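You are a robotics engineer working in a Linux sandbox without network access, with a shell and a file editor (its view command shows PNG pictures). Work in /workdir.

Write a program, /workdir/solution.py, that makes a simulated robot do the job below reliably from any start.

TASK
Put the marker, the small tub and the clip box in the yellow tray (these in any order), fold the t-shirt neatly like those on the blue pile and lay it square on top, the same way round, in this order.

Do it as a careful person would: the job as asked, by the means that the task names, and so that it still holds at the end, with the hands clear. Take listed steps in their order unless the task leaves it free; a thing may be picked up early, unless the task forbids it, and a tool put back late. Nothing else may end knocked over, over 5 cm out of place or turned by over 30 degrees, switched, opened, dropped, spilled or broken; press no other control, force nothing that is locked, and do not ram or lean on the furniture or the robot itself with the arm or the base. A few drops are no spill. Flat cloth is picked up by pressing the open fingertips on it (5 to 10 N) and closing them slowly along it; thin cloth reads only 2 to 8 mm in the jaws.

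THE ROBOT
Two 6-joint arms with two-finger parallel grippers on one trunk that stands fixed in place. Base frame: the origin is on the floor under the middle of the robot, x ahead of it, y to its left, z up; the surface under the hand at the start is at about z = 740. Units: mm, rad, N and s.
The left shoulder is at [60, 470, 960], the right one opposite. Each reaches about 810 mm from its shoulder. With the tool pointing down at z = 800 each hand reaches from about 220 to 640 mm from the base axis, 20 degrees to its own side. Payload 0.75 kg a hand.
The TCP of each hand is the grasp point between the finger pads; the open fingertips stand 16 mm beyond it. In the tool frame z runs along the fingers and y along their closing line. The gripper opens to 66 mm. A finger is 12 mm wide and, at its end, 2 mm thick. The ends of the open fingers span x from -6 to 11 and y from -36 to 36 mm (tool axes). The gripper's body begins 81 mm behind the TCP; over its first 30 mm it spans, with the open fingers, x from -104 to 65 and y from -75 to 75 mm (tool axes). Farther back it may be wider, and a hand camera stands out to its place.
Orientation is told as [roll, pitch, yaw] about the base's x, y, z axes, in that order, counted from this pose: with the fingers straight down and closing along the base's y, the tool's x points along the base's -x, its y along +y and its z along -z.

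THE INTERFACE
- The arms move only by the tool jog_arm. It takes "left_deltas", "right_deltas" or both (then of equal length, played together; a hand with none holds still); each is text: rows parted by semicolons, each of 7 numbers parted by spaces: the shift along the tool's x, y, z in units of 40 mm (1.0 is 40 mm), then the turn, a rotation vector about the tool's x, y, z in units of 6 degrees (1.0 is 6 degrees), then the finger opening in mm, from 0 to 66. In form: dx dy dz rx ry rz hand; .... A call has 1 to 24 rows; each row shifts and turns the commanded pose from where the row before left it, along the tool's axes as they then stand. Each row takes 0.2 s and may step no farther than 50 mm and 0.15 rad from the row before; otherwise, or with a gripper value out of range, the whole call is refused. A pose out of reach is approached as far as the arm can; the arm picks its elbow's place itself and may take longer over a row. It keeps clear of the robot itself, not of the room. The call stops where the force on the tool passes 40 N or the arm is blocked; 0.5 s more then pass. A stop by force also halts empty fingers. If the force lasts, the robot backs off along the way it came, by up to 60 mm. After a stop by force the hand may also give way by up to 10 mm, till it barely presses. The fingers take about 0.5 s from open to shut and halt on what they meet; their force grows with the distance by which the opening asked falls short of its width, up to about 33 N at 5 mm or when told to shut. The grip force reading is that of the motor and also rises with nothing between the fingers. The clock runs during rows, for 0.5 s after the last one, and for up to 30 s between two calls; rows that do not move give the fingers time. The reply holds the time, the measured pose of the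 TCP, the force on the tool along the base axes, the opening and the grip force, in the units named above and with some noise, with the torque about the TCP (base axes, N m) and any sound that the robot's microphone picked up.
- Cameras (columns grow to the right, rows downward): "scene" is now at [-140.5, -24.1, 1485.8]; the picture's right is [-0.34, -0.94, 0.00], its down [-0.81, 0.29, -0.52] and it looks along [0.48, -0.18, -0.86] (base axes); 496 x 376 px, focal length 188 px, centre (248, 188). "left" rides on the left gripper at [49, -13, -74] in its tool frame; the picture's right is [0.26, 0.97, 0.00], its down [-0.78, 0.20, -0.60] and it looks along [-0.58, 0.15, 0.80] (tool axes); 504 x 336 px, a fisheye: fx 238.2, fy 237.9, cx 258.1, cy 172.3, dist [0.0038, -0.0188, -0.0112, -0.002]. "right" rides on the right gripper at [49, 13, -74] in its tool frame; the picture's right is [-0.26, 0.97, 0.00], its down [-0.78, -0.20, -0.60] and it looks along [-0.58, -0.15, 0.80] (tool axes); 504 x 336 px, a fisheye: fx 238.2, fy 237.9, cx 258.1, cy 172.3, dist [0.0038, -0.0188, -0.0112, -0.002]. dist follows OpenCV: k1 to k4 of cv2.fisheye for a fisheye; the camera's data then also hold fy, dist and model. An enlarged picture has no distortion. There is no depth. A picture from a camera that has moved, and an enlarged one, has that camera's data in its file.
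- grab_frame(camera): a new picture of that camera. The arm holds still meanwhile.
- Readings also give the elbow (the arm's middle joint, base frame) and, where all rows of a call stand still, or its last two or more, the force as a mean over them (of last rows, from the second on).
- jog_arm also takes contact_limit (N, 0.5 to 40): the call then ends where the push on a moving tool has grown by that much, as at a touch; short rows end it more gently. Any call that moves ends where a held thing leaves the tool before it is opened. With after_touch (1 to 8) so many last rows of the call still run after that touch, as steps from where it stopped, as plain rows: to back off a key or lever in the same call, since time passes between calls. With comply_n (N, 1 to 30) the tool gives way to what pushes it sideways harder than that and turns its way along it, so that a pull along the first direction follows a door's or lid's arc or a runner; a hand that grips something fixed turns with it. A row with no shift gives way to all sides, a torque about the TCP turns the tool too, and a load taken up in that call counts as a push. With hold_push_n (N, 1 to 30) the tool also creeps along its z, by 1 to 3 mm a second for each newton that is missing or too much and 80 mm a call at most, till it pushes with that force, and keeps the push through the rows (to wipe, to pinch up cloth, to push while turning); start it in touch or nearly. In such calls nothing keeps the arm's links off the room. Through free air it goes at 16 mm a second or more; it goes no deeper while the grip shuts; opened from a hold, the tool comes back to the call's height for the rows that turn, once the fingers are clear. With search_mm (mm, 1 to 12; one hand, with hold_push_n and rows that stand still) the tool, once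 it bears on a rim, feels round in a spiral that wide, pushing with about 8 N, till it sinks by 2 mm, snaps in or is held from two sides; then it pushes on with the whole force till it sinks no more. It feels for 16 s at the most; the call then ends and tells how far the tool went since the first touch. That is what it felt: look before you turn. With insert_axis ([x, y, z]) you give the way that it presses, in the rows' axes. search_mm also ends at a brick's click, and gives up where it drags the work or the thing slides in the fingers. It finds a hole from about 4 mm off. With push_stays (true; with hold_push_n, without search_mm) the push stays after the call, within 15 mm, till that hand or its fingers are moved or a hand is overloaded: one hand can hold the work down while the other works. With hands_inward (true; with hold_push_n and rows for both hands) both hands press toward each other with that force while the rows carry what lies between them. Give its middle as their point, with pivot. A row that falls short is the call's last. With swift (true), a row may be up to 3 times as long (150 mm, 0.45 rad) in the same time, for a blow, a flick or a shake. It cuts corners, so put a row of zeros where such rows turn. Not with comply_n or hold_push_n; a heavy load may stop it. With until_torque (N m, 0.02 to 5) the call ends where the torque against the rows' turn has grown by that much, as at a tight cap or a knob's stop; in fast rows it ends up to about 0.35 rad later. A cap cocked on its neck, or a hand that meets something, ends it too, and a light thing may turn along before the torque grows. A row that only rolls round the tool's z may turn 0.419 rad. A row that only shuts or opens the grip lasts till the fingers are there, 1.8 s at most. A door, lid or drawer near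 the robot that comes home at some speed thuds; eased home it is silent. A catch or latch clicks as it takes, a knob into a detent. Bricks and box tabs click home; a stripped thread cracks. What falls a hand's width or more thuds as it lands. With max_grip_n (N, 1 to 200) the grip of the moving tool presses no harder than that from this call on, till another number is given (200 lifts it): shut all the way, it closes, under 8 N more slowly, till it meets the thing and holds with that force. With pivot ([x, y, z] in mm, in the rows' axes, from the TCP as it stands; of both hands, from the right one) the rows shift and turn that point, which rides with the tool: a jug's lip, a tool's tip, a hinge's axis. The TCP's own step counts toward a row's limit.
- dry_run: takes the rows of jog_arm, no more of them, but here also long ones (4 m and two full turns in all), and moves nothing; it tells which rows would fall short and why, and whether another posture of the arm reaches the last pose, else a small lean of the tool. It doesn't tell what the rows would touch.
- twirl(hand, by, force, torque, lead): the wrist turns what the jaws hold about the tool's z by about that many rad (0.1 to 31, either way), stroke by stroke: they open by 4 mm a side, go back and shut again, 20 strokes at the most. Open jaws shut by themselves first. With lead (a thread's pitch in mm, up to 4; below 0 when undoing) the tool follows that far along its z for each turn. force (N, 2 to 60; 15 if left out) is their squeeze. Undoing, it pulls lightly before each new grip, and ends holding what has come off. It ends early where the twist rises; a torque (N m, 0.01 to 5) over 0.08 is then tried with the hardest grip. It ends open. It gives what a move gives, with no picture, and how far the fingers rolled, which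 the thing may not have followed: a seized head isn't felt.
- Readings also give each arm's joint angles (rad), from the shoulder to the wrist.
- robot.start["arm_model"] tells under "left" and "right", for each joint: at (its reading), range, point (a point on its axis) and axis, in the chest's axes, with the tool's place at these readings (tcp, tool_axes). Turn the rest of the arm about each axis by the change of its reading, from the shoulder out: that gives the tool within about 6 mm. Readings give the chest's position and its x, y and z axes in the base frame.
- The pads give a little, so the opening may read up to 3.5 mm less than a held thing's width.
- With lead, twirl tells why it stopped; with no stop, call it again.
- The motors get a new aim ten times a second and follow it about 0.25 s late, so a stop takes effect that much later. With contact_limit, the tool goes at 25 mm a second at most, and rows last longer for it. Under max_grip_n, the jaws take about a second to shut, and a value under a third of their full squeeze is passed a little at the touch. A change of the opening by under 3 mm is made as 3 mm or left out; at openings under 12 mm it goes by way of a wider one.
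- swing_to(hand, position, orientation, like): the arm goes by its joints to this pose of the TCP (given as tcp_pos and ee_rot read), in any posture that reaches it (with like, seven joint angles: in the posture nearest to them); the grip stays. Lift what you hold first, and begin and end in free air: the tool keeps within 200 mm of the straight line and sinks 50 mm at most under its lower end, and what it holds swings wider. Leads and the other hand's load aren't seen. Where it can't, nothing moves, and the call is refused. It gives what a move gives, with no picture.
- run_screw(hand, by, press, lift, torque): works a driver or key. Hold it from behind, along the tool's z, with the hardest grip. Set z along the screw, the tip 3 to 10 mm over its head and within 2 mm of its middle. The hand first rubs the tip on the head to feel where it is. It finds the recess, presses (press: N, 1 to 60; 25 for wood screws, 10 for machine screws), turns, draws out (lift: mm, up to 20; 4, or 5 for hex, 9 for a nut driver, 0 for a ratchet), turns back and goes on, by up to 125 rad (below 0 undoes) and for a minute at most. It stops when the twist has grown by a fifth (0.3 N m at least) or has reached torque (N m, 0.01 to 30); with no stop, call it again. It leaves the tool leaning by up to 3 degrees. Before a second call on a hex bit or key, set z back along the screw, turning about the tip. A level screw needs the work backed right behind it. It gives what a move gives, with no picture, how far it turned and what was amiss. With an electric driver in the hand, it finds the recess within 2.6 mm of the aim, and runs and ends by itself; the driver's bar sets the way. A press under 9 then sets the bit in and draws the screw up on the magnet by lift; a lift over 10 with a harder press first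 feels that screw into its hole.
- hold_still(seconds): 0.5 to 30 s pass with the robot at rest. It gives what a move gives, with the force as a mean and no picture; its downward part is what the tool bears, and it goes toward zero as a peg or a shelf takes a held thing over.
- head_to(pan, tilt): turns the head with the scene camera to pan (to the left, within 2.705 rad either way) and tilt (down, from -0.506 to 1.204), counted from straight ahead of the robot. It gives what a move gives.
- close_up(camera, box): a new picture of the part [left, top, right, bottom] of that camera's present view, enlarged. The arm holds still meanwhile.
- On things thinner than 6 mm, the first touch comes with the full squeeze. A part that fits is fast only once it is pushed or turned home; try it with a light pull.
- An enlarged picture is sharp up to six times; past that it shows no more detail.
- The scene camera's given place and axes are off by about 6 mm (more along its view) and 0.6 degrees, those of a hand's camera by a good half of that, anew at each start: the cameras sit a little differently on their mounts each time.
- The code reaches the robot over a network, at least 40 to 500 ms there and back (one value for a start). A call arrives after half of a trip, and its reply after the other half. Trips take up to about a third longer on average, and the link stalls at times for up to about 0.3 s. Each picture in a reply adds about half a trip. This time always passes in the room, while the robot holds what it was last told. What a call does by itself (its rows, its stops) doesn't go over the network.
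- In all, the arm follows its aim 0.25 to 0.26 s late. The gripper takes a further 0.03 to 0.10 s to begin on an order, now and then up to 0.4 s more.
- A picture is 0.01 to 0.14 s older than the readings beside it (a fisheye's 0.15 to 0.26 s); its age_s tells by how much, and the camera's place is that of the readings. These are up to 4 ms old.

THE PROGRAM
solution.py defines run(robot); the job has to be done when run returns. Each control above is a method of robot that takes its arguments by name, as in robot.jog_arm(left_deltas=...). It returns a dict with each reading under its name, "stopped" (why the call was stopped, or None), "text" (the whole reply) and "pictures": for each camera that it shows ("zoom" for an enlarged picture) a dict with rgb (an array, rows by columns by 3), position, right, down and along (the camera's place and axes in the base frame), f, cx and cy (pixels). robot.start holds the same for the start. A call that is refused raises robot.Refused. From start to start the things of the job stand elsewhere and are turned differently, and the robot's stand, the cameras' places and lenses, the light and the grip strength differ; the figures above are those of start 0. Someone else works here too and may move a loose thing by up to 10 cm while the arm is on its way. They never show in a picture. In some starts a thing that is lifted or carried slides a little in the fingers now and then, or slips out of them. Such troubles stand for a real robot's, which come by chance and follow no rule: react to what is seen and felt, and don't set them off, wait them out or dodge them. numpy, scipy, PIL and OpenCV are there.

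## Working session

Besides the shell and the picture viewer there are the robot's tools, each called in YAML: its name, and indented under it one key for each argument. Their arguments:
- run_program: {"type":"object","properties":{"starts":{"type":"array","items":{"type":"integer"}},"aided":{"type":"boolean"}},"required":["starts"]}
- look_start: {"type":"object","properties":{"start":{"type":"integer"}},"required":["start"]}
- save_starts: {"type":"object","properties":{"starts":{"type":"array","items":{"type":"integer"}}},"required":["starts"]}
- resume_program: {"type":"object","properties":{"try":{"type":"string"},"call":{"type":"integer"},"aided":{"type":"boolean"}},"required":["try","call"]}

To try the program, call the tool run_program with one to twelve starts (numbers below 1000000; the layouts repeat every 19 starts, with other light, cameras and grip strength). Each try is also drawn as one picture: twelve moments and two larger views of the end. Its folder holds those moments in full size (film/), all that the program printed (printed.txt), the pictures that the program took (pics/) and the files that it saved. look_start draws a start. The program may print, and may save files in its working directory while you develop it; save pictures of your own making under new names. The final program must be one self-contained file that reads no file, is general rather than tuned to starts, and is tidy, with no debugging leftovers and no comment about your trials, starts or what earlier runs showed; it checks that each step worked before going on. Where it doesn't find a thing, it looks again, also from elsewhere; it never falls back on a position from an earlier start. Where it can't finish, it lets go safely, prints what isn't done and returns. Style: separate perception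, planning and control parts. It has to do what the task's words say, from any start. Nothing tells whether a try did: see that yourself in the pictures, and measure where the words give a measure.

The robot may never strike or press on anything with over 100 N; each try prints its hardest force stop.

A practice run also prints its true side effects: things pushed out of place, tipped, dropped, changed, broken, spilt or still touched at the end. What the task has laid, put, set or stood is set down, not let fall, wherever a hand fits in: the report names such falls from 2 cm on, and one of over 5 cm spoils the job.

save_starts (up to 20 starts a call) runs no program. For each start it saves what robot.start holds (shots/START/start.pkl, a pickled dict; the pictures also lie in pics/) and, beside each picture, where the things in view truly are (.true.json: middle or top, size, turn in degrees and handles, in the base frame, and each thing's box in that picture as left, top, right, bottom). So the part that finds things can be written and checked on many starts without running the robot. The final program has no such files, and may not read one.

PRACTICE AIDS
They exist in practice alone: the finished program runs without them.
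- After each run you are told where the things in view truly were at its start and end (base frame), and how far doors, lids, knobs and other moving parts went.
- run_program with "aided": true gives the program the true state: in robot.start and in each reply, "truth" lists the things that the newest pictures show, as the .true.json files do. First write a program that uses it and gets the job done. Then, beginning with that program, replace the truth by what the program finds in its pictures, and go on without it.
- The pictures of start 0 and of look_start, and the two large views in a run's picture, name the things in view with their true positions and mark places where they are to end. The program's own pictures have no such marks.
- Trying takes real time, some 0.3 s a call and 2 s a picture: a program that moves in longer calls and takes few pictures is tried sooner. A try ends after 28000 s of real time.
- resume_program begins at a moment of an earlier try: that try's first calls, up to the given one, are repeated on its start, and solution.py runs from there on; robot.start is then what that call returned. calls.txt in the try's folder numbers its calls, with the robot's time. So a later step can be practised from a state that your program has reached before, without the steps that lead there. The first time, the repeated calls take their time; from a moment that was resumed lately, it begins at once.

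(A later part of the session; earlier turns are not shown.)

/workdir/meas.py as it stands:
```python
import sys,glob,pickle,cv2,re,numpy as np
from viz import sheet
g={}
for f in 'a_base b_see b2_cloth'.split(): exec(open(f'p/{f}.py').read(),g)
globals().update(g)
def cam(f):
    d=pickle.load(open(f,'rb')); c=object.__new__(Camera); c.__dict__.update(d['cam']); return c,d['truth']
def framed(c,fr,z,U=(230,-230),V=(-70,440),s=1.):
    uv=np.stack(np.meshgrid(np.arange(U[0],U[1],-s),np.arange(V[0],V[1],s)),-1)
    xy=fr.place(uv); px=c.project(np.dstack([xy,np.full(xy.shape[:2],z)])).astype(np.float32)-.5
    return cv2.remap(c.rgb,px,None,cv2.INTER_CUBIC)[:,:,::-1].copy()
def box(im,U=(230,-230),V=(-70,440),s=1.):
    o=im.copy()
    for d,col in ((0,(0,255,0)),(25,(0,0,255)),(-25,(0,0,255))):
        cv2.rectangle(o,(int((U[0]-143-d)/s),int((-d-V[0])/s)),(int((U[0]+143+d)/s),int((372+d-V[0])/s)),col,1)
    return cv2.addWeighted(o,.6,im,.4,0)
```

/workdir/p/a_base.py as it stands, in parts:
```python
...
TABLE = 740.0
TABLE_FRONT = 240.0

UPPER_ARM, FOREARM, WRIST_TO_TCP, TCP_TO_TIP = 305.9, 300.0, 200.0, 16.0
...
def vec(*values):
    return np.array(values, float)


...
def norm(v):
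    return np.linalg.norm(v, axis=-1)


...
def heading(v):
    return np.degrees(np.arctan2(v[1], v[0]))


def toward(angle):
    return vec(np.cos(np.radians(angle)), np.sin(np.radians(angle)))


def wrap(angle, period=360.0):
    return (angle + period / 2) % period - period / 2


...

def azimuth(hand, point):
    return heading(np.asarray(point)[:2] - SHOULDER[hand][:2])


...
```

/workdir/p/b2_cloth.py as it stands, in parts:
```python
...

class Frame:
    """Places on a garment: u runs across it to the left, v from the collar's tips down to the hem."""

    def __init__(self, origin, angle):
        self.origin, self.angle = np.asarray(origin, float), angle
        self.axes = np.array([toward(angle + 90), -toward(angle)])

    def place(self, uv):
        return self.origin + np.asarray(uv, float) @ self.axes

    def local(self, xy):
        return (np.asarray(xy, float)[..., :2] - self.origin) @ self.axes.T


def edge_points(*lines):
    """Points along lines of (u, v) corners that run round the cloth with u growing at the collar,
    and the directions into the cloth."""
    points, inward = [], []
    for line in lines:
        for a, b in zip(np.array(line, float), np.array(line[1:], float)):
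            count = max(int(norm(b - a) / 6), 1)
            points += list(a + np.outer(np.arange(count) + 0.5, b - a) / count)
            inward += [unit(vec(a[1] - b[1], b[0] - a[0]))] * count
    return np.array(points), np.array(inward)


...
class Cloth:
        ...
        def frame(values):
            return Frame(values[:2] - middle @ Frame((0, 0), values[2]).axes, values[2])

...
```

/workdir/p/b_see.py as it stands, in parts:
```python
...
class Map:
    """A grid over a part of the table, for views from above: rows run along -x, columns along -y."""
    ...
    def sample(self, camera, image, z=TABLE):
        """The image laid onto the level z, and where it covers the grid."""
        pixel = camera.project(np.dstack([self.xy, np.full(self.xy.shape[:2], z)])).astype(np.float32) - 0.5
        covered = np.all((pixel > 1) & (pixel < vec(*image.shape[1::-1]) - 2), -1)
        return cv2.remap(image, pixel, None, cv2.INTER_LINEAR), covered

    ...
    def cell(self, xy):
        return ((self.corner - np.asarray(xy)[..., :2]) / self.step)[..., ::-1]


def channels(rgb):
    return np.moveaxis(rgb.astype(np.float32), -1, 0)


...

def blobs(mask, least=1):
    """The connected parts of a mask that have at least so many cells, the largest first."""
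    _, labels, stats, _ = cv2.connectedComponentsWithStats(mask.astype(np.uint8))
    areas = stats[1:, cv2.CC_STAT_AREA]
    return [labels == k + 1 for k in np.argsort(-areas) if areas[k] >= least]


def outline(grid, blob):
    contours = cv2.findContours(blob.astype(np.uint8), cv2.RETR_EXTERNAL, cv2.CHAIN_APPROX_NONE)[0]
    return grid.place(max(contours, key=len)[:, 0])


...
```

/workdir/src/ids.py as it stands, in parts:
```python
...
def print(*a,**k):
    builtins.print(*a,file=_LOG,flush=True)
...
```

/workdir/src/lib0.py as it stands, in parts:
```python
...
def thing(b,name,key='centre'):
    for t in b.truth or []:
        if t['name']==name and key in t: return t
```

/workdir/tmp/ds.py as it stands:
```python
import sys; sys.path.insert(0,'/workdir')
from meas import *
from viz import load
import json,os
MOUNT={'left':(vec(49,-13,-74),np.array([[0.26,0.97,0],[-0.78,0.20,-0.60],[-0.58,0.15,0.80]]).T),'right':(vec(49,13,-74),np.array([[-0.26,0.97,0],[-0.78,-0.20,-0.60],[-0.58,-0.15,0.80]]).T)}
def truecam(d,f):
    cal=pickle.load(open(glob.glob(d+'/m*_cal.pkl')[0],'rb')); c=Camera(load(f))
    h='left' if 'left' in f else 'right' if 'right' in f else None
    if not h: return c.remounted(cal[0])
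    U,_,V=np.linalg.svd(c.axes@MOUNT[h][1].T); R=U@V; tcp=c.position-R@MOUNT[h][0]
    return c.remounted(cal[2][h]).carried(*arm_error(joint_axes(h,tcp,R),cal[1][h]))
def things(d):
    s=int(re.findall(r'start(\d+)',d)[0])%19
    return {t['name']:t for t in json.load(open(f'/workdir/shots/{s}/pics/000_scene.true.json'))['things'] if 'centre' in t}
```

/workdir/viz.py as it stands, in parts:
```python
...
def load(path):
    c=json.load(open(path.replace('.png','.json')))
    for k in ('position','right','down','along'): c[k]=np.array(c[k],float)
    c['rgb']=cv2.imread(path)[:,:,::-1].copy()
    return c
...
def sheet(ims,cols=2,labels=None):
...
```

View /workdir/tmp/b.png

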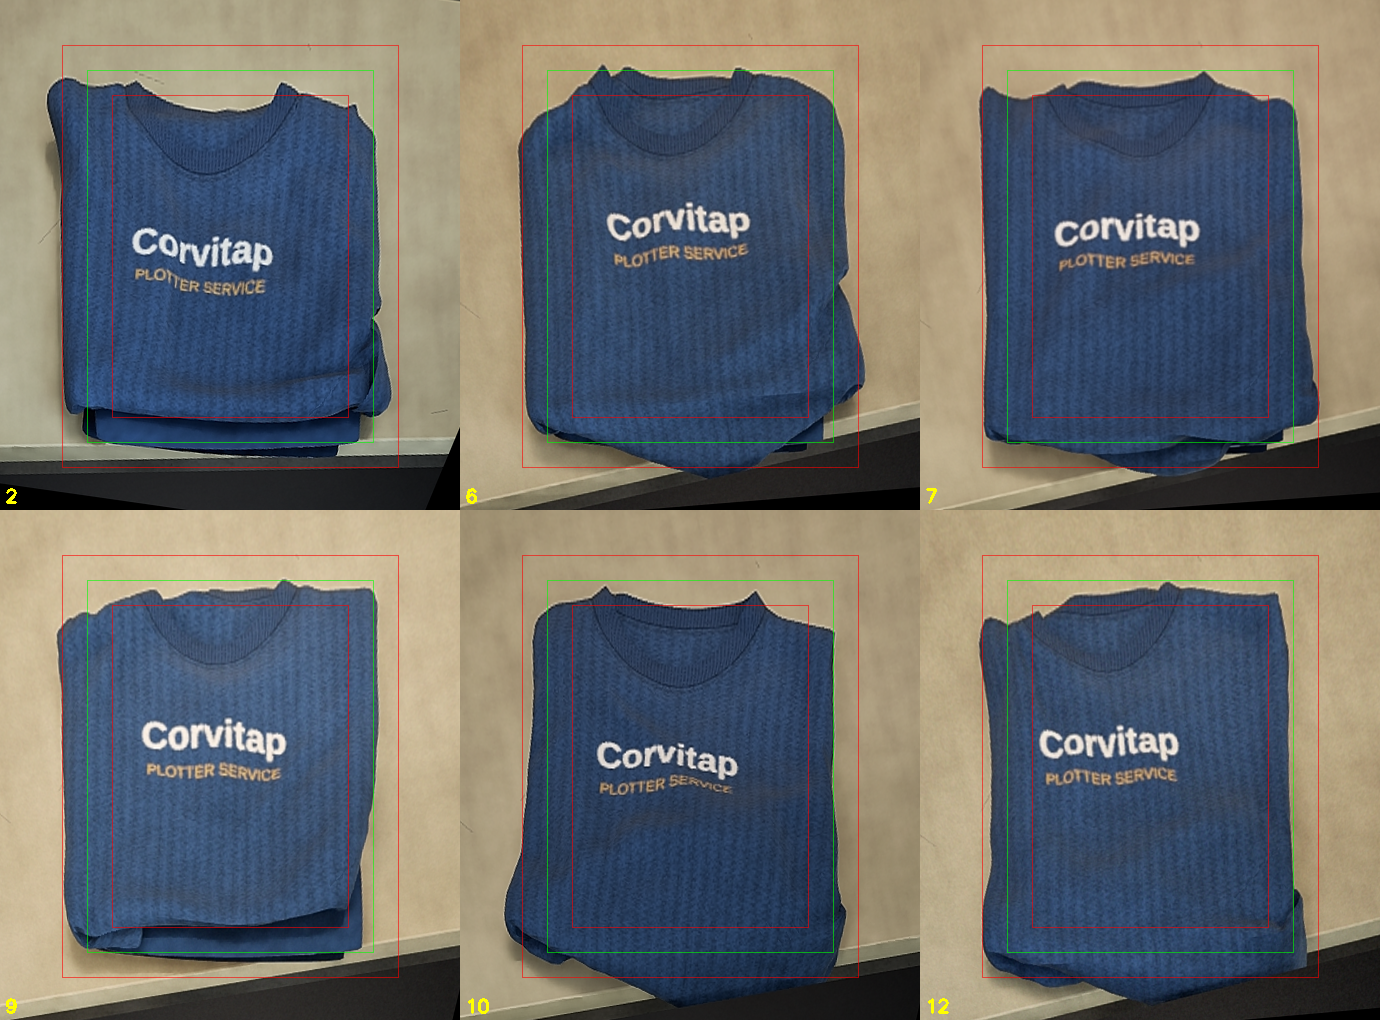

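View /workdir/tmp/a.png

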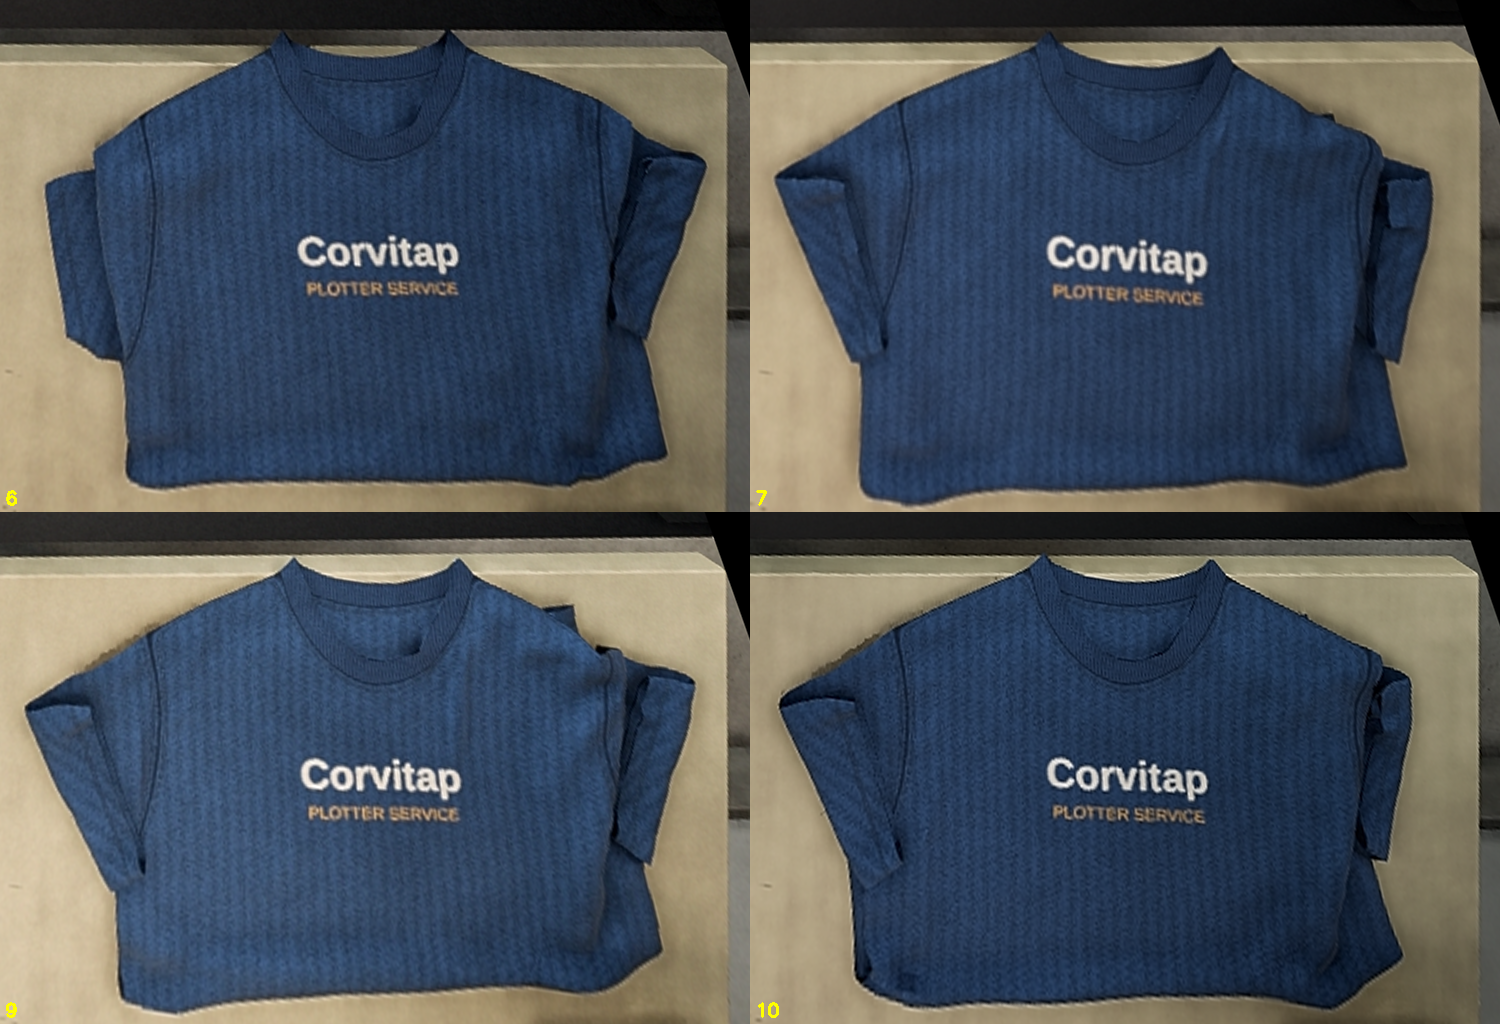

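```bash
cd /workdir && python3 - <<'E'
import cv2,glob
from viz import sheet
d='runs/019_start7/pics/'
ims=[cv2.imread(d+f) for f in ['006_zoom.png','044_zoom.png','049_left.png','064_left.png','080_left.png','100_zoom.png']]
print([i.shape for i in ims])
ims=[cv2.resize(i,(744,int(744*i.shape[0]/i.shape[1]))) for i in ims]
cv2.imwrite('tmp/a.png',sheet(ims,2))
E
```

```text
[(376, 496, 3), (376, 496, 3), (336, 504, 3), (336, 504, 3), (336, 504, 3), (376, 496, 3)]
```

View /workdir/tmp/a.png

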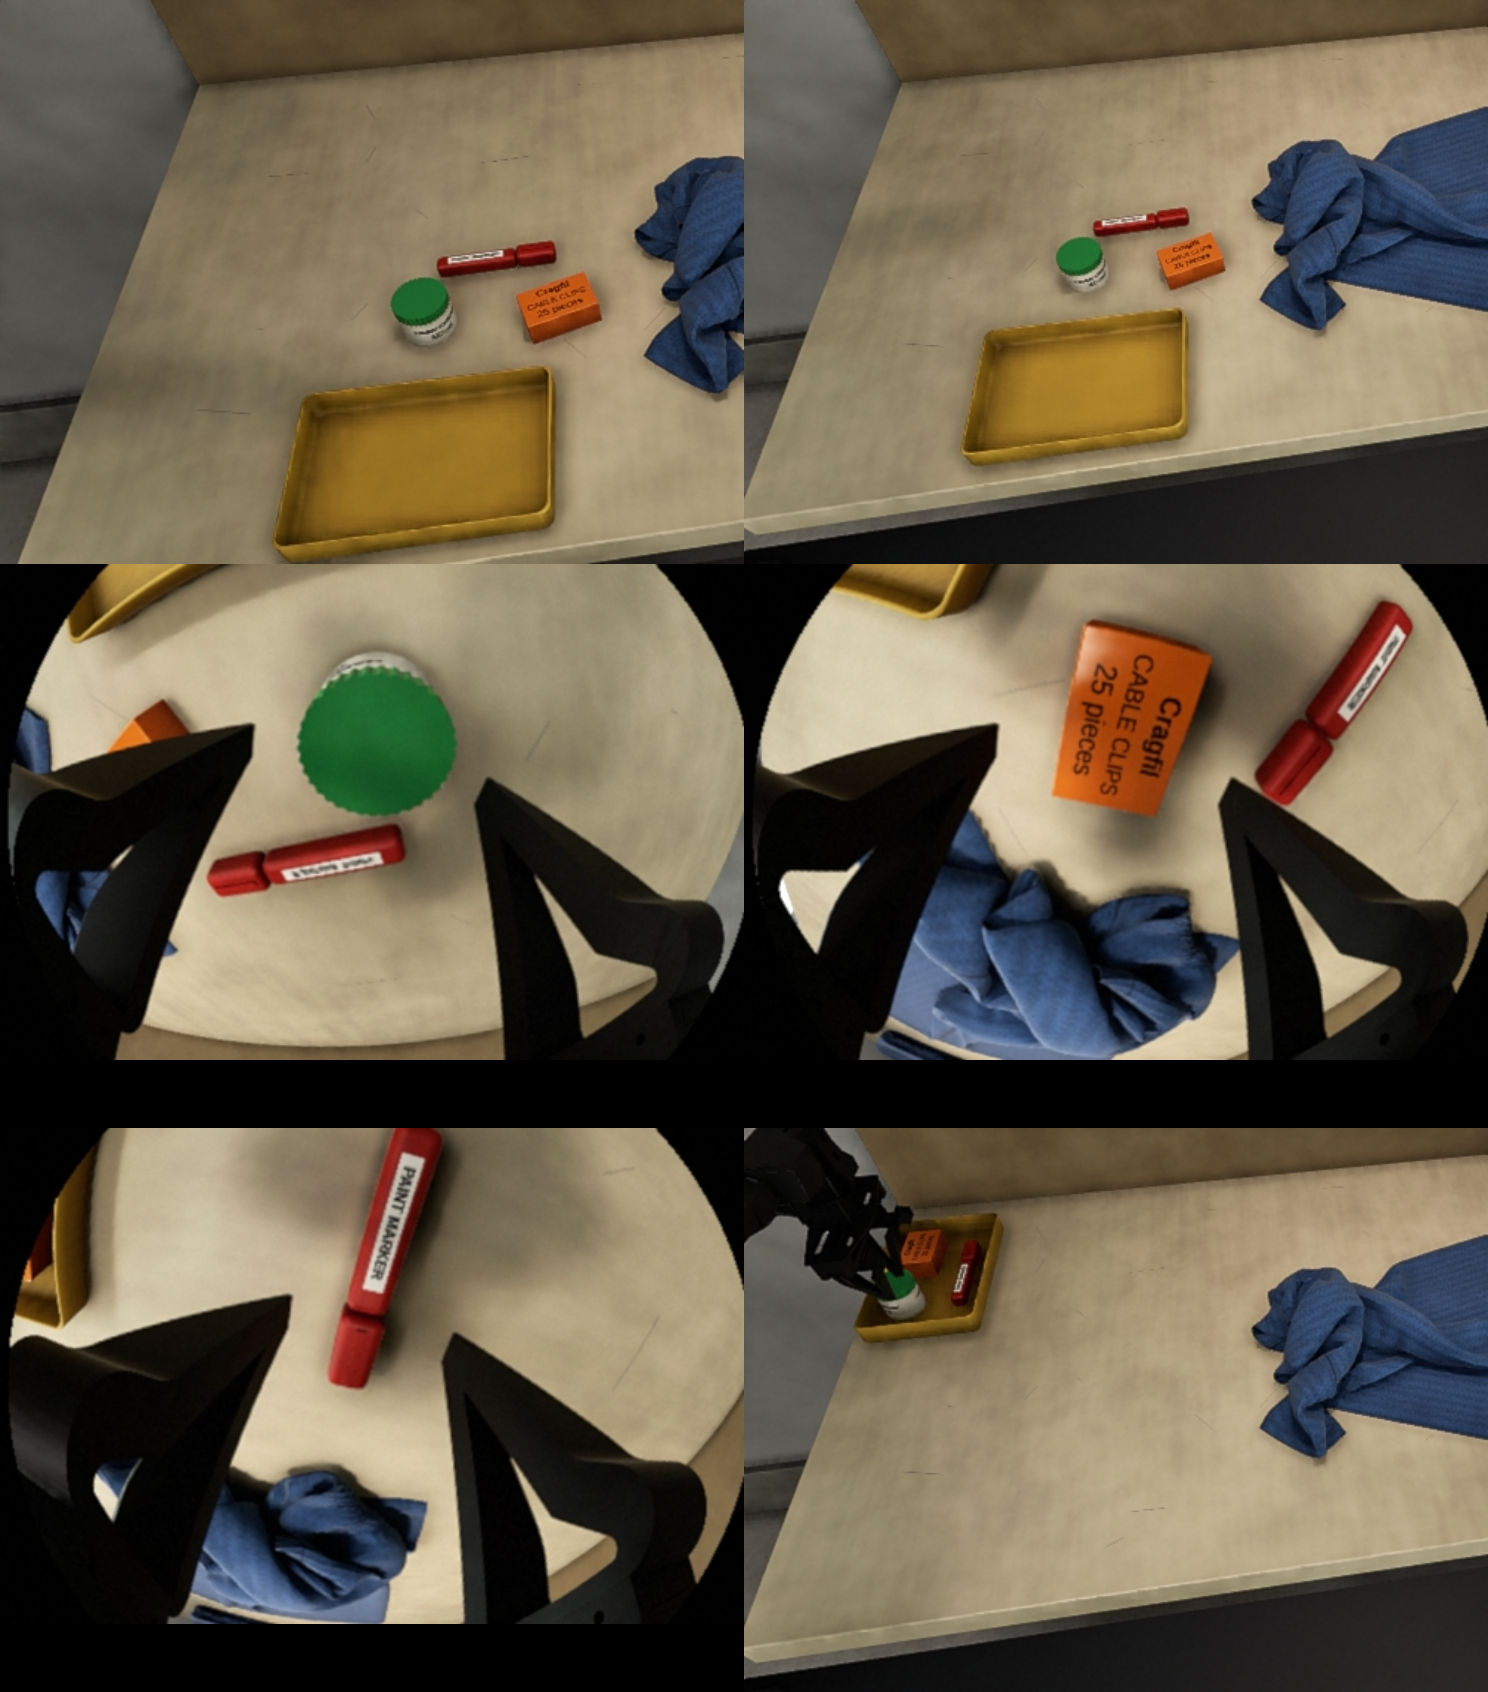

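```bash
cd /workdir && mkdir -p old && cp -r p old/p019 && cat > p/b1_things.py <<'E'


# ---------------------------------------------------------------- perception: the tray and the small things

@dataclass(frozen=True)
class Kind:
    """A thing known by the hue of its coloured part: a block with round corners, longest along u."""
    name: str
    hues: tuple
    size: tuple
    corner: float
    heights: tuple

    def coloured(self, rgb):
        hue, saturation, value = channels(cv2.cvtColor(rgb.astype(np.float32), cv2.COLOR_RGB2HSV))
        return ((hue - self.hues[0]) % 360 < self.hues[1] - self.hues[0]) & (saturation > 0.62) & (value > 30)

    def distance(self, frame, xy):
        """How far the points lie outside the thing."""
        beyond = abs(frame.local(xy)) - vec(*self.size) / 2 + self.corner
        return norm(np.maximum(beyond, 0)) + np.minimum(beyond.max(-1), 0) - self.corner

    def extent(self, frame, eye, level):
        """How far the thing, seen from eye against the level, extends in each of the compass directions."""
        own = abs(COMPASS @ frame.axes.T) @ (vec(*self.size) / 2 - self.corner) + self.corner
        scales = (eye[2] - level) / (eye[2] - TABLE - vec(*self.heights))
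        return COMPASS @ eye[:2] + np.outer(scales, COMPASS @ (frame.origin - eye[:2]) + own).max(0)


COMPASS = toward(np.arange(0.0, 360.0, 10.0)).T
TRAY = Kind('tray', (33, 58), (220, 150), 10, (2, 30))
TUB = Kind('small tub', (100, 165), (52, 52), 26, (36, 47))
BOX = Kind('clip box', (9, 31), (70, 45), 1, (1, 28))
MARKER = Kind('marker', (-15, 8), (118, 14), 3, (3, 16))


def locate(kind, camera):
    """The frame of the thing in this picture, or None."""
    grid, level = Map((TABLE_FRONT - 30, TABLE_BACK), (-350, TABLE_LEFT + 50), 1.0), TABLE + np.mean(kind.heights)
    layers, covered = grid.sample(camera, np.dstack([kind.coloured(camera.rgb), is_dark(camera.rgb)]).astype(np.float32), level)
    hidden = cv2.dilate((~covered | (layers[..., 1] > 0.5)).astype(np.uint8), np.ones((7, 7)))
    mask = cv2.morphologyEx((covered & (layers[..., 0] > 0.5)).astype(np.uint8), cv2.MORPH_OPEN, np.ones((3, 3)))
    best, least = None, 4.0
    for blob in blobs(cv2.morphologyEx(mask, cv2.MORPH_CLOSE, np.ones((9, 9))), 0.25 * np.prod(kind.size))[:3]:
        points = outline(grid, blob)
        outermost = points[np.argmax(points @ COMPASS.T, 0)]
        extent, cut_off = np.sum(outermost * COMPASS, 1) + 0.5, grid.read(hidden, outermost) > 0.5

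        def misfit(values):
            excess = kind.extent(Frame(values[:2], values[2]), camera.position, level) - extent
            return np.where(cut_off & (excess > 0), 0.03 * excess, excess)

        middle, long_way, _ = main_axis(grid.xy[blob])
        fit = least_squares(misfit, vec(*middle, long_way + 90), loss='cauchy', f_scale=1.5, diff_step=1e-4)
        error = np.percentile(abs(fit.fun), 70)
        if error < least and cut_off.mean() < 0.6:
            best, least = Frame(fit.x[:2], wrap(fit.x[2], 180)), error
    return best
E
python3 - <<'E'
import re
s=open('p/a_base.py').read()
s=s.replace('import cv2\n','from dataclasses import dataclass\n\nimport cv2\n')
s=s.replace('TABLE_FRONT = 240.0\n','TABLE_FRONT, TABLE_BACK, TABLE_LEFT, TABLE_RIGHT = 240.0, 930.0, 545.0, -1000.0\n')
s=s.replace('''def azimuth(hand''','''def main_axis(points):
    """The middle of the points, the heading along which they spread most, and their length that way."""
    middle = points.mean(0)
    way = np.linalg.eigh(np.cov(points.T))[1][:, 1]
    return middle, heading(way), np.ptp(points @ way)


class Frame:
    """Places on a flat thing: v runs against its heading (down a shirt, from the collar), u across it to the left."""

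    def __init__(self, origin, angle):
        self.origin, self.angle = np.asarray(origin, float), angle
        self.axes = np.array([toward(angle + 90), -toward(angle)])

    def place(self, uv):
        return self.origin + np.asarray(uv, float) @ self.axes

    def local(self, xy):
        return (np.asarray(xy, float)[..., :2] - self.origin) @ self.axes.T

    def moved(self, uv, turn=0.0):
        return Frame(self.place(uv), self.angle + turn)

    def near(self, other, distance, turn, period=360.0):
        return norm(self.origin - other.origin) < distance and abs(wrap(self.angle - other.angle, period)) < turn


def azimuth(hand''')
open('p/a_base.py','w').write(s)
s=open('p/b_see.py').read()
s=s.replace('''        return ((self.corner - np.asarray(xy)[..., :2]) / self.step)[..., ::-1]
''','''        return ((self.corner - np.asarray(xy)[..., :2]) / self.step)[..., ::-1]

    def read(self, image, xy):
        return ndimage.map_coordinates(image, np.moveaxis(self.cell(xy), -1, 0)[::-1], float, order=1, mode='nearest')
''')
s=s.replace('''def blobs(''','''def is_dark(rgb):
    return (rgb.max(-1) < 60) & (np.ptp(rgb, axis=-1) < 18)


def blobs(''')
open('p/b_see.py','w').write(s)
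s=open('p/b2_cloth.py').read()
s=s[:s.index('class Frame:')]+s[s.index('def edge_points'):]
open('p/b2_cloth.py','w').write(s)
s=open('meas.py').read().replace("a_base b_see b2_cloth","a_base b_see b1_things b2_cloth").replace("g={}\n","g={'__name__':'builtins'}\n")
open('meas.py','w').write(s)
E
cat > tmp/t_loc.py <<'E'
import sys; sys.path.insert(0,'/workdir/tmp')
from ds import *
import time
K={'yellow tray':TRAY,'small tub':TUB,'clip box':BOX,'marker':MARKER}
E={}
for d in sorted(glob.glob('runs/019_*')+glob.glob('runs/014_*')):
    T=things(d); c=truecam(d,d+'/pics/006_zoom.png')
    L=sorted(glob.glob(d+'/pics/*_left.png'))[8:]
    out=[]
    for n,k in K.items():
        t=T[n]; fr=Frame(t['centre'][:2],t['yaw']+90)
        views=[('s',c)]
        for f in L[:5]:
            h=truecam(d,f)
            if norm(h.position[:2]-fr.origin)<65 and h.position[2]<930: views.append(('h',h)); break
        for tag,v in views:
            t0=time.time(); f=locate(k,v)
            e=(np.r_[f.origin-fr.origin,wrap(f.angle-fr.angle,180)] if f else np.full(3,np.nan))
            E.setdefault((n,tag),[]).append(e)
            if not f or norm(e[:2])>6: print(d,n,tag,e.round(1))
np.set_printoptions(precision=1,suppress=True)
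for k,v in E.items(): print(k,len(v),np.nanmedian(v,0),np.nanstd(v,0))
print(time.time()-t0)
E
python3 tmp/t_loc.py
```

```text
runs/014_start0 small tub h [48.9 46.4 32.9]
runs/014_start2 small tub h [nan nan nan]
runs/014_start3 small tub h [nan nan nan]
runs/014_start4 clip box h [ 9.  17.7 -1.1]
runs/019_start3 small tub h [nan nan nan]
runs/019_start3 clip box h [ 6.5  2.  -1.4]
('yellow tray', 's') 24 [-0.7 -0.  -0. ] [1.8 1.5 0.5]
('small tub', 's') 24 [  1.    0.8 -76.3] [ 1.7  1.4 73.7]
('small tub', 'h') 24 [-0.2  0.7 30.6] [10.5  9.8 52.8]
('clip box', 's') 24 [-0.2  0.3  0.3] [1.9 1.3 1. ]
('clip box', 'h') 24 [ 1.7  1.  -0.5] [2.3 3.6 0.4]
('marker', 's') 24 [1.4 0.4 0.5] [1.7 1.5 0.7]
('marker', 'h') 4 [-1.  -0.6  0.4] [0.5 2.1 0.8]
0.0796504020690918
```

```bash
cd /workdir && grep -l MOVED runs/01[459]*/log.txt | while read f; do echo $f $(grep MOVED $f | cut -c1-110); done; cat > tmp/t2.py <<'E'
import sys; sys.path.insert(0,'/workdir/tmp')
from ds import *
ims=[];lab=[]
for d in ['runs/014_start0','runs/014_start2','runs/014_start3','runs/019_start3']:
    for f in sorted(glob.glob(d+'/pics/*_left.png'))[8:11]:
        ims.append(cv2.imread(f)); lab.append(f[5:])
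cv2.imwrite('tmp/a.png',sheet(ims,3,lab))
E=[]
for d in sorted(glob.glob('runs/019_*')):
    t=things(d)['marker']; f=sorted(glob.glob(d+'/pics/*_left.png'))[-1]; fr=locate(MARKER,truecam(d,f))
    print(d,fr and np.r_[fr.origin-t['centre'][:2],wrap(fr.angle-t['yaw']-90,180)].round(1))
E
python3 tmp/t2.py
```

```text
runs/014_start0/log.txt MOVED small tub [491. 227.] {'name': 'small tub', 'centre': [538.0, 270.0, 763.0], 'size': [52.0, 52.0, 47.0],
runs/014_start2/log.txt MOVED small tub [513. 242.] {'name': 'small tub', 'centre': [567.0, 216.0, 763.0], 'size': [52.0, 52.0, 47.0], MOVED small tub [567. 216.] {'name': 'small tub', 'centre': [603.0, 199.0, 763.0], 'size': [52.0, 52.0, 47.0],
runs/014_start4/log.txt MOVED clip box [497. 127.] {'name': 'clip box', 'centre': [512.0, 171.0, 754.0], 'size': [70.0, 45.0, 28.0], ' MOVED clip box [512. 171.] {'name': 'clip box', 'centre': [528.0, 220.0, 754.0], 'size': [70.0, 45.0, 28.0], '
runs/015_start7/log.txt MOVED clip box [497. 105.] {'name': 'clip box', 'centre': [476.0, 191.0, 754.0], 'size': [70.0, 45.0, 28.0], '
runs/019_start2/log.txt MOVED marker [660. 170.] {'name': 'marker', 'centre': [716.0, 156.0, 750.0], 'size': [120.0, 20.0, 20.0], 'yaw MOVED marker [716. 156.] {'name': 'marker', 'centre': [748.0, 147.0, 750.0], 'size': [120.0, 20.0, 20.0], 'yaw
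runs/019_start0 [-1.4  2.2 -0.2]
runs/019_start10 [ 0.3 -4.9  4.2]
runs/019_start11 [ 0.8 -4.1  2.4]
runs/019_start12 [-0.8 -2.5 -0.6]
runs/019_start13 [ 3.2 -2.  -0.6]
runs/019_start16 [ 0.7 -1.   2.2]
runs/019_start2 [ 89.4 -30.6   4.5]
runs/019_start3 [ 3.1  1.9 -0.4]
runs/019_start4 [ 3.7 -3.2 -0.8]
runs/019_start6 [ 0.8  1.4 -1.2]
runs/019_start7 [-0.2  1.2 -0.4]
runs/019_start9 [ 2.2 -1.   0.7]
```

View /workdir/tmp/a.png

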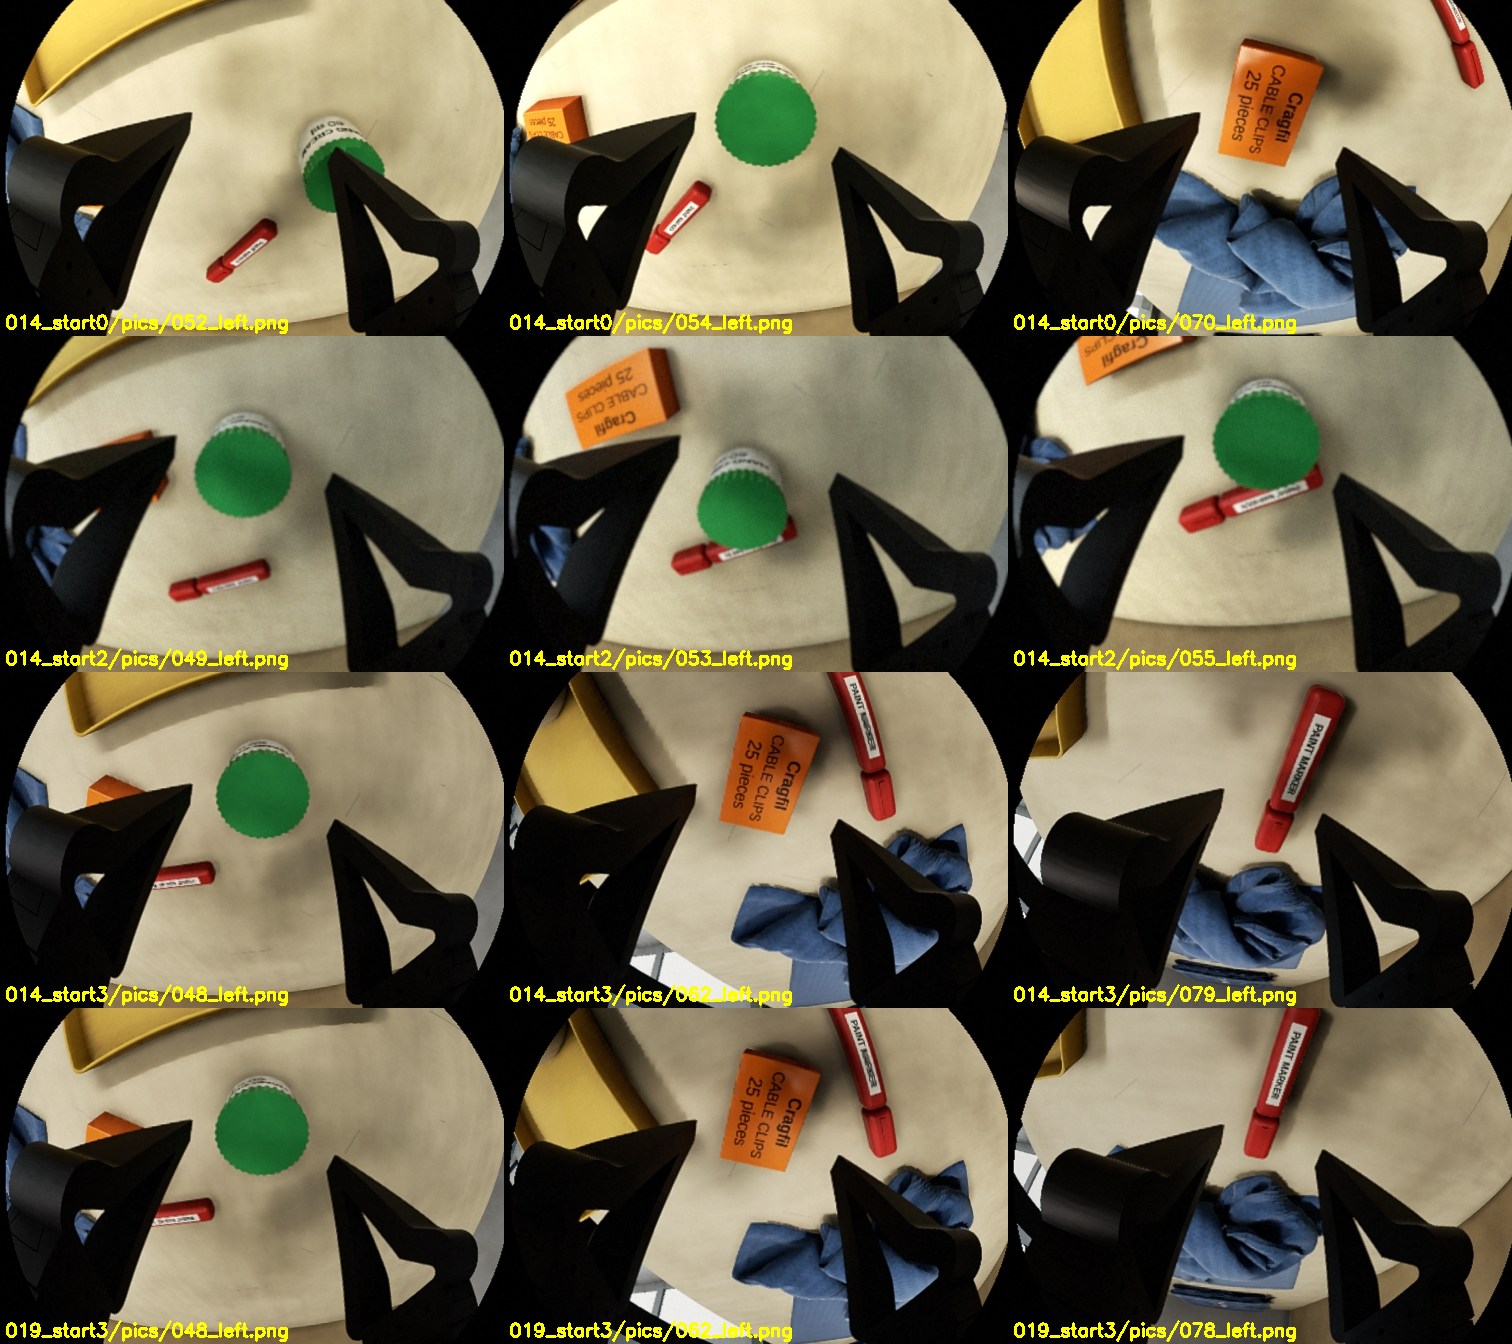

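```bash
cd /workdir && cat > tmp/t2.py <<'E'
import sys; sys.path.insert(0,'/workdir/tmp')
from ds import *
np.set_printoptions(precision=2,suppress=True,linewidth=200)
for d in sorted(glob.glob('runs/019_*')):
    for f in [d+'/pics/006_zoom.png',sorted(glob.glob(d+'/pics/*_left.png'))[8]]+sorted(glob.glob(d+'/pics/*_left.png'))[-2:]:
        rgb=cv2.imread(f)[:,:,::-1]; h,s,v=channels(cv2.cvtColor(rgb.astype(np.float32),cv2.COLOR_RGB2HSV))
        o=f[9:]
        for n,(a,b) in dict(g=(100,165),r=(-15,8),o=(9,31),t=(33,58)).items():
            m=((h-a)%360<b-a)&(s>(0.3 if n=='g' else 0.45 if n!='t' else 0.1))&(v>30); m=cv2.erode(m.astype(np.uint8),np.ones((3,3)))>0
            if m.sum()>150: o+=f' {n} h{np.median(h[m]):.0f} s{np.percentile(s[m],[10,50])}'
        print(o)
E
python3 tmp/t2.py
```

```text
start0/pics/006_zoom.png g h130 s[0.66 0.69] r h5 s[0.78 0.88] o h26 s[0.79 0.87] t h44 s[0.13 0.3 ]
start0/pics/052_left.png g h131 s[0.68 0.7 ] r h5 s[0.82 0.86] t h46 s[0.2  0.27]
start0/pics/069_left.png r h5 s[0.77 0.83] o h23 s[0.77 0.9 ] t h45 s[0.19 0.27]
start0/pics/086_left.png r h4 s[0.8  0.84] t h44 s[0.18 0.28]
start10/pics/006_zoom.png g h134 s[0.72 0.75] r h3 s[0.79 0.92] o h22 s[0.84 0.91] t h42 s[0.26 0.29]
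start10/pics/053_left.png g h135 s[0.73 0.78] r h4 s[0.84 0.89] o h28 s[0.78 0.84] t h45 s[0.23 0.26]
start10/pics/069_left.png r h4 s[0.81 0.87] o h22 s[0.83 0.92] t h43 s[0.22 0.29]
start10/pics/085_left.png r h4 s[0.84 0.88] t h42 s[0.24 0.31]
start11/pics/006_zoom.png g h130 s[0.68 0.72] r h4 s[0.74 0.91] o h24 s[0.82 0.9 ] t h44 s[0.3  0.34]
start11/pics/052_left.png g h131 s[0.7  0.73] r h5 s[0.69 0.88] o h22 s[0.8  0.86] t h44 s[0.24 0.29]
start11/pics/066_left.png r h5 s[0.71 0.89] o h22 s[0.7  0.91] t h44 s[0.21 0.31]
start11/pics/084_left.png r h5 s[0.75 0.81] o h12 s[0.66 0.73] t h43 s[0.17 0.26]
start12/pics/006_zoom.png g h133 s[0.68 0.72] r h3 s[0.7 0.9] o h23 s[0.8 0.9] t h41 s[0.24 0.29]
start12/pics/054_left.png g h133 s[0.66 0.69] r h4 s[0.75 0.86] o h18 s[0.73 0.92] t h37 s[0.24 0.28]
start12/pics/069_left.png g h134 s[0.39 0.43] r h4 s[0.78 0.85] o h21 s[0.79 0.89] t h35 s[0.24 0.32]
start12/pics/087_left.png r h3 s[0.74 0.82] o h19 s[0.59 0.71] t h36 s[0.21 0.3 ]
start13/pics/006_zoom.png g h133 s[0.72 0.76] r h3 s[0.79 0.93] o h24 s[0.84 0.9 ] t h47 s[0.25 0.29]
start13/pics/048_left.png g h134 s[0.72 0.76] r h4 s[0.72 0.91] o h22 s[0.8 0.9] t h48 s[0.23 0.26]
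start13/pics/062_left.png o h22 s[0.82 0.91] t h46 s[0.19 0.29]
start13/pics/078_left.png r h4 s[0.73 0.81] t h46 s[0.22 0.28]
start16/pics/006_zoom.png g h134 s[0.7  0.73] r h3 s[0.74 0.9 ] o h24 s[0.81 0.9 ] t h45 s[0.24 0.29]
start16/pics/050_left.png g h135 s[0.71 0.73] r h4 s[0.8  0.87] o h22 s[0.75 0.84] t h41 s[0.21 0.25]
start16/pics/067_left.png r h4 s[0.76 0.86] o h23 s[0.77 0.9 ] t h40 s[0.2  0.27]
start16/pics/083_left.png r h3 s[0.8  0.85] t h38 s[0.21 0.3 ]
start2/pics/006_zoom.png g h137 s[0.7  0.75] r h3 s[0.68 0.89] o h24 s[0.81 0.88] t h47 s[0.18 0.23]
start2/pics/051_left.png g h136 s[0.7  0.74] r h3 s[0.69 0.82] o h20 s[0.73 0.87] t h49 s[0.17 0.21]
start2/pics/086_left.png r h4 s[0.77 0.81] t h42 s[0.18 0.33]
start2/pics/090_left.png r h4 s[0.76 0.8 ] t h42 s[0.18 0.34]
start3/pics/006_zoom.png g h133 s[0.69 0.73] r h3 s[0.68 0.87] o h23 s[0.82 0.89] t h41 s[0.27 0.3 ]
start3/pics/048_left.png g h134 s[0.7  0.73] r h4 s[0.72 0.86] o h21 s[0.79 0.89] t h42 s[0.22 0.27]
start3/pics/062_left.png r h3 s[0.75 0.81] o h22 s[0.78 0.88] t h42 s[0.18 0.27]
start3/pics/078_left.png r h3 s[0.75 0.83] t h42 s[0.18 0.27]
start4/pics/006_zoom.png g h134 s[0.67 0.71] r h4 s[0.69 0.87] o h25 s[0.78 0.87] t h42 s[0.22 0.26]
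start4/pics/053_left.png g h135 s[0.68 0.71] r h4 s[0.78 0.83] o h20 s[0.79 0.84] t h38 s[0.21 0.25]
start4/pics/067_left.png r h4 s[0.74 0.85] o h22 s[0.75 0.9 ] t h38 s[0.19 0.29]
start4/pics/083_left.png r h3 s[0.75 0.82] t h36 s[0.2  0.27]
start6/pics/006_zoom.png g h132 s[0.69 0.73] r h3 s[0.73 0.9 ] o h23 s[0.8 0.9] t h40 s[0.28 0.32]
start6/pics/050_left.png g h135 s[0.71 0.74] r h4 s[0.73 0.85] t h44 s[0.21 0.25]
start6/pics/067_left.png r h4 s[0.72 0.86] o h23 s[0.71 0.89] t h43 s[0.18 0.27]
start6/pics/082_left.png r h3 s[0.68 0.81] t h43 s[0.18 0.27]
start7/pics/006_zoom.png g h133 s[0.68 0.72] r h3 s[0.73 0.92] o h22 s[0.81 0.9 ] t h39 s[0.29 0.32]
start7/pics/049_left.png g h134 s[0.7  0.73] r h4 s[0.72 0.85] o h20 s[0.8  0.92] t h42 s[0.23 0.27]
start7/pics/064_left.png r h3 s[0.77 0.89] o h22 s[0.8  0.92] t h40 s[0.19 0.28]
start7/pics/080_left.png r h3 s[0.73 0.83] t h40 s[0.22 0.28]
start9/pics/006_zoom.png g h131 s[0.66 0.69] r h4 s[0.74 0.88] o h25 s[0.79 0.88] t h40 s[0.27 0.31]
start9/pics/052_left.png g h134 s[0.68 0.71] r h4 s[0.74 0.8 ] o h24 s[0.76 0.83] t h48 s[0.18 0.23]
start9/pics/068_left.png r h4 s[0.74 0.82] o h24 s[0.76 0.9 ] t h47 s[0.17 0.25]
start9/pics/085_left.png r h4 s[0.71 0.81] t h48 s[0.15 0.23]
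```

```bash
cd /workdir && cat > tmp/t2.py <<'E'
import sys; sys.path.insert(0,'/workdir/tmp')
from ds import *
np.set_printoptions(precision=1,suppress=True,linewidth=200)
import meas
ls=meas.g['least_squares']
def spy(*a,**k):
    r=ls(*a,**k); print(r.x,r.fun); return r
meas.g['least_squares']=spy
for d,f in (('runs/019_start3','048'),('runs/019_start7','049'),('runs/014_start2','049')):
    c=truecam(d,f'{d}/pics/{f}_left.png'); print(c.position); print(locate(TUB,c))
    print(pickle.load(open(glob.glob(d+'/m*_cal.pkl')[0],'rb')))
E
python3 tmp/t2.py
```

```text
[442.  250.9 898.3]
[497.8 239.3 259.5] [6.4 6.1 5.7 5.1 4.7 4.  3.3 2.5 1.9 1.5 0.4 0.1 0.2 0.3 0.5 0.6 0.6 0.5 1.  0.8 0.3 0.3 0.2 0.3 1.  1.9 2.7 4.  4.1 4.5 5.  5.2 5.9 6.1 5.9 6.3]
None
(array([ 0.5,  0.4, -0.2, -2.4,  2.7, -0.3]), {'left': array([  0.4,  -0.1,  -0.3,  -0.8,  -3.7,   2.4, -14.5,   0.7,  -3. ]), 'right': array([-0.1, -0.4,  0.6, -0.2, -0.6, -2.2,  2.4,  2.6,  0.7])}, {'left': array([ 0.1, -0.4, -0.2, -0.4, -1.3, -4. ]), 'right': array([0. , 0.1, 0. , 0.9, 2. , 0.3])})
[454.5 245.8 889.6]
[501.1 233.7 164.4] [1.5 0.8 0.5 0.8 0.5 0.7 0.8 0.6 0.8 1.  1.  1.  1.4 2.1 2.7 3.1 3.2 3.3 3.4 3.  2.4 1.5 0.9 0.8 0.9 0.8 0.6 0.8 1.1 0.7 0.6 0.7 0.8 0.6 0.7 0.8]
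<Frame object at 0x7f67385c0b90>
(array([ 0.3, -0. ,  0.3,  3.2,  0.6,  0.4]), {'left': array([ 0.5, -0.3,  0.7, -0.9,  0.1,  2. ,  4.3,  1.7,  1. ]), 'right': array([ 0.2, -0.2,  0.8,  0.1,  0.6,  0.9,  5.8, -0. ,  3.3])}, {'left': array([ 0.3,  0. ,  0. ,  3.7, -1. ,  5.1]), 'right': array([-0.3, -0.2, -0.1, -2.1,  2.9,  1.9])})
[470.1 256.2 893.2]
[529.6 236.2 253.9] [ 5.5  5.   4.7  4.4  3.7  3.2  2.6  1.7  1.5  1.   0.1 -0.2  0.1  0.9  0.9  0.7  1.2  1.   1.5  0.6  0.4  0.2  0.2  0.3  1.2  1.7  2.5  3.6  3.8  4.4  4.6  4.9  5.2  5.4  5.5  5.6]
None
(array([-0.1,  0.2,  0.5,  1.5,  2.8,  2.7]), {'left': array([ 0.4,  0.1,  0.1, -1.2, -0.1,  0.3, -0.3,  0.2,  0.5]), 'right': array([ 0.4,  0. , -0. , -1.4,  1.6,  2.8,  4.9,  3. ,  0.3])}, {'left': array([-0.1,  0.2,  0.1,  1.8,  2.1,  5.3]), 'right': array([ 0.1,  0.1,  0.1,  2.6, -0.6, -2.5])})
```

```bash
cd /workdir && python3 - <<'E'
s=open('p/b1_things.py').read()
s=s.replace('''            excess = kind.extent(Frame(values[:2], values[2]), camera.position, level) - extent
            return np.where(cut_off & (excess > 0), 0.03 * excess, excess)
''','''            x, y, angle, swell = values
            excess = kind.extent(Frame((x, y), angle), camera.position, level) + swell - extent
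            return np.r_[np.where(cut_off & (excess > 0), 0.03 * excess, excess), swell, swell]
''')
s=s.replace("fit = least_squares(misfit, vec(*middle, long_way + 90), loss='cauchy', f_scale=1.5, diff_step=1e-4)\n        error = np.percentile(abs(fit.fun), 70)",
"fit = least_squares(misfit, vec(*middle, long_way + 90, 0), loss='cauchy', f_scale=2.5)\n        error = np.percentile(abs(fit.fun), 70) + 0.5 * abs(fit.x[3])")
s=s.replace("(52, 52), 26","(50, 50), 25").replace("best, least = None, 4.0","best, least = None, 5.0")
s=s.replace("    return best\n","    return best\n")
open('p/b1_things.py','w').write(s)
s=open('tmp/t_loc.py').read()
s=s.replace("        for f in L[:5]:","        for f in L[:5] if n!='marker' else L[-1:] if '019' in d else []:").replace("<65 and","<(65 if n!='marker' else 200) and")
s=s.replace("np.r_[f.origin-fr.origin,wrap(f.angle-fr.angle,180)]","np.r_[f.origin-fr.origin,wrap(f.angle-fr.angle,180),last[0].x[3],np.percentile(abs(last[0].fun),70)]").replace("np.full(3,","np.full(5,")
s=s.replace("E={}\n","E={}\nimport meas\nls=meas.g['least_squares']; last=[]\ndef spy(*a,**k):\n    r=ls(*a,**k); last.append(r); return r\nmeas.g['least_squares']=spy\n").replace("t0=time.time();","t0=time.time(); last.clear();")
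s=s.replace("np.nanstd(v,0))","np.nanstd(v,0),np.nanmax(np.abs(v),0)[3:])")
open('tmp/t_loc.py','w').write(s)
E
python3 tmp/t_loc.py
```

```text
runs/014_start0 small tub h [47.2 44.8 32.9 -1.   1. ]
runs/014_start2 small tub h [14.1 -4.9 56.9 -1.3  0.7]
runs/014_start4 clip box h [ 9.  17.7 -1.3 -1.1  0.4]
runs/019_start2 marker h [ 87.2 -31.9   7.4  -0.4   1.1]
('yellow tray', 's') 24 [-0.6  0.3 -0.1 -1.4  0.7] [1.6 1.5 0.3 0.2 0.2] [1.7 1.2]
('small tub', 's') 24 [ -0.1   0.6 -61.3  -0.9   0.5] [ 1.6  1.4 76.1  0.7  0.1] [1.4 0.8]
('small tub', 'h') 24 [ 0.8  0.5 34.3 -0.3  0.7] [ 9.6  9.  51.7  0.4  0.1] [1.7 1. ]
('clip box', 's') 24 [-0.1  0.3  0.1 -0.5  0.6] [1.9 1.3 0.9 0.2 0.2] [0.8 1.1]
('clip box', 'h') 24 [ 1.5  1.4 -0.4 -0.6  0.5] [2.1 3.6 0.6 0.5 0.3] [1.5 1.3]
('marker', 's') 24 [ 1.  -0.2  0.7 -0.7  0.7] [1.4 1.4 0.5 0.8 0.1] [2.2 1. ]
('marker', 'h') 12 [ 0.8 -1.   0.2  0.9  0.5] [23.9  9.   2.5  0.4  0.2] [1.3 1.1]
0.10135817527770996
```

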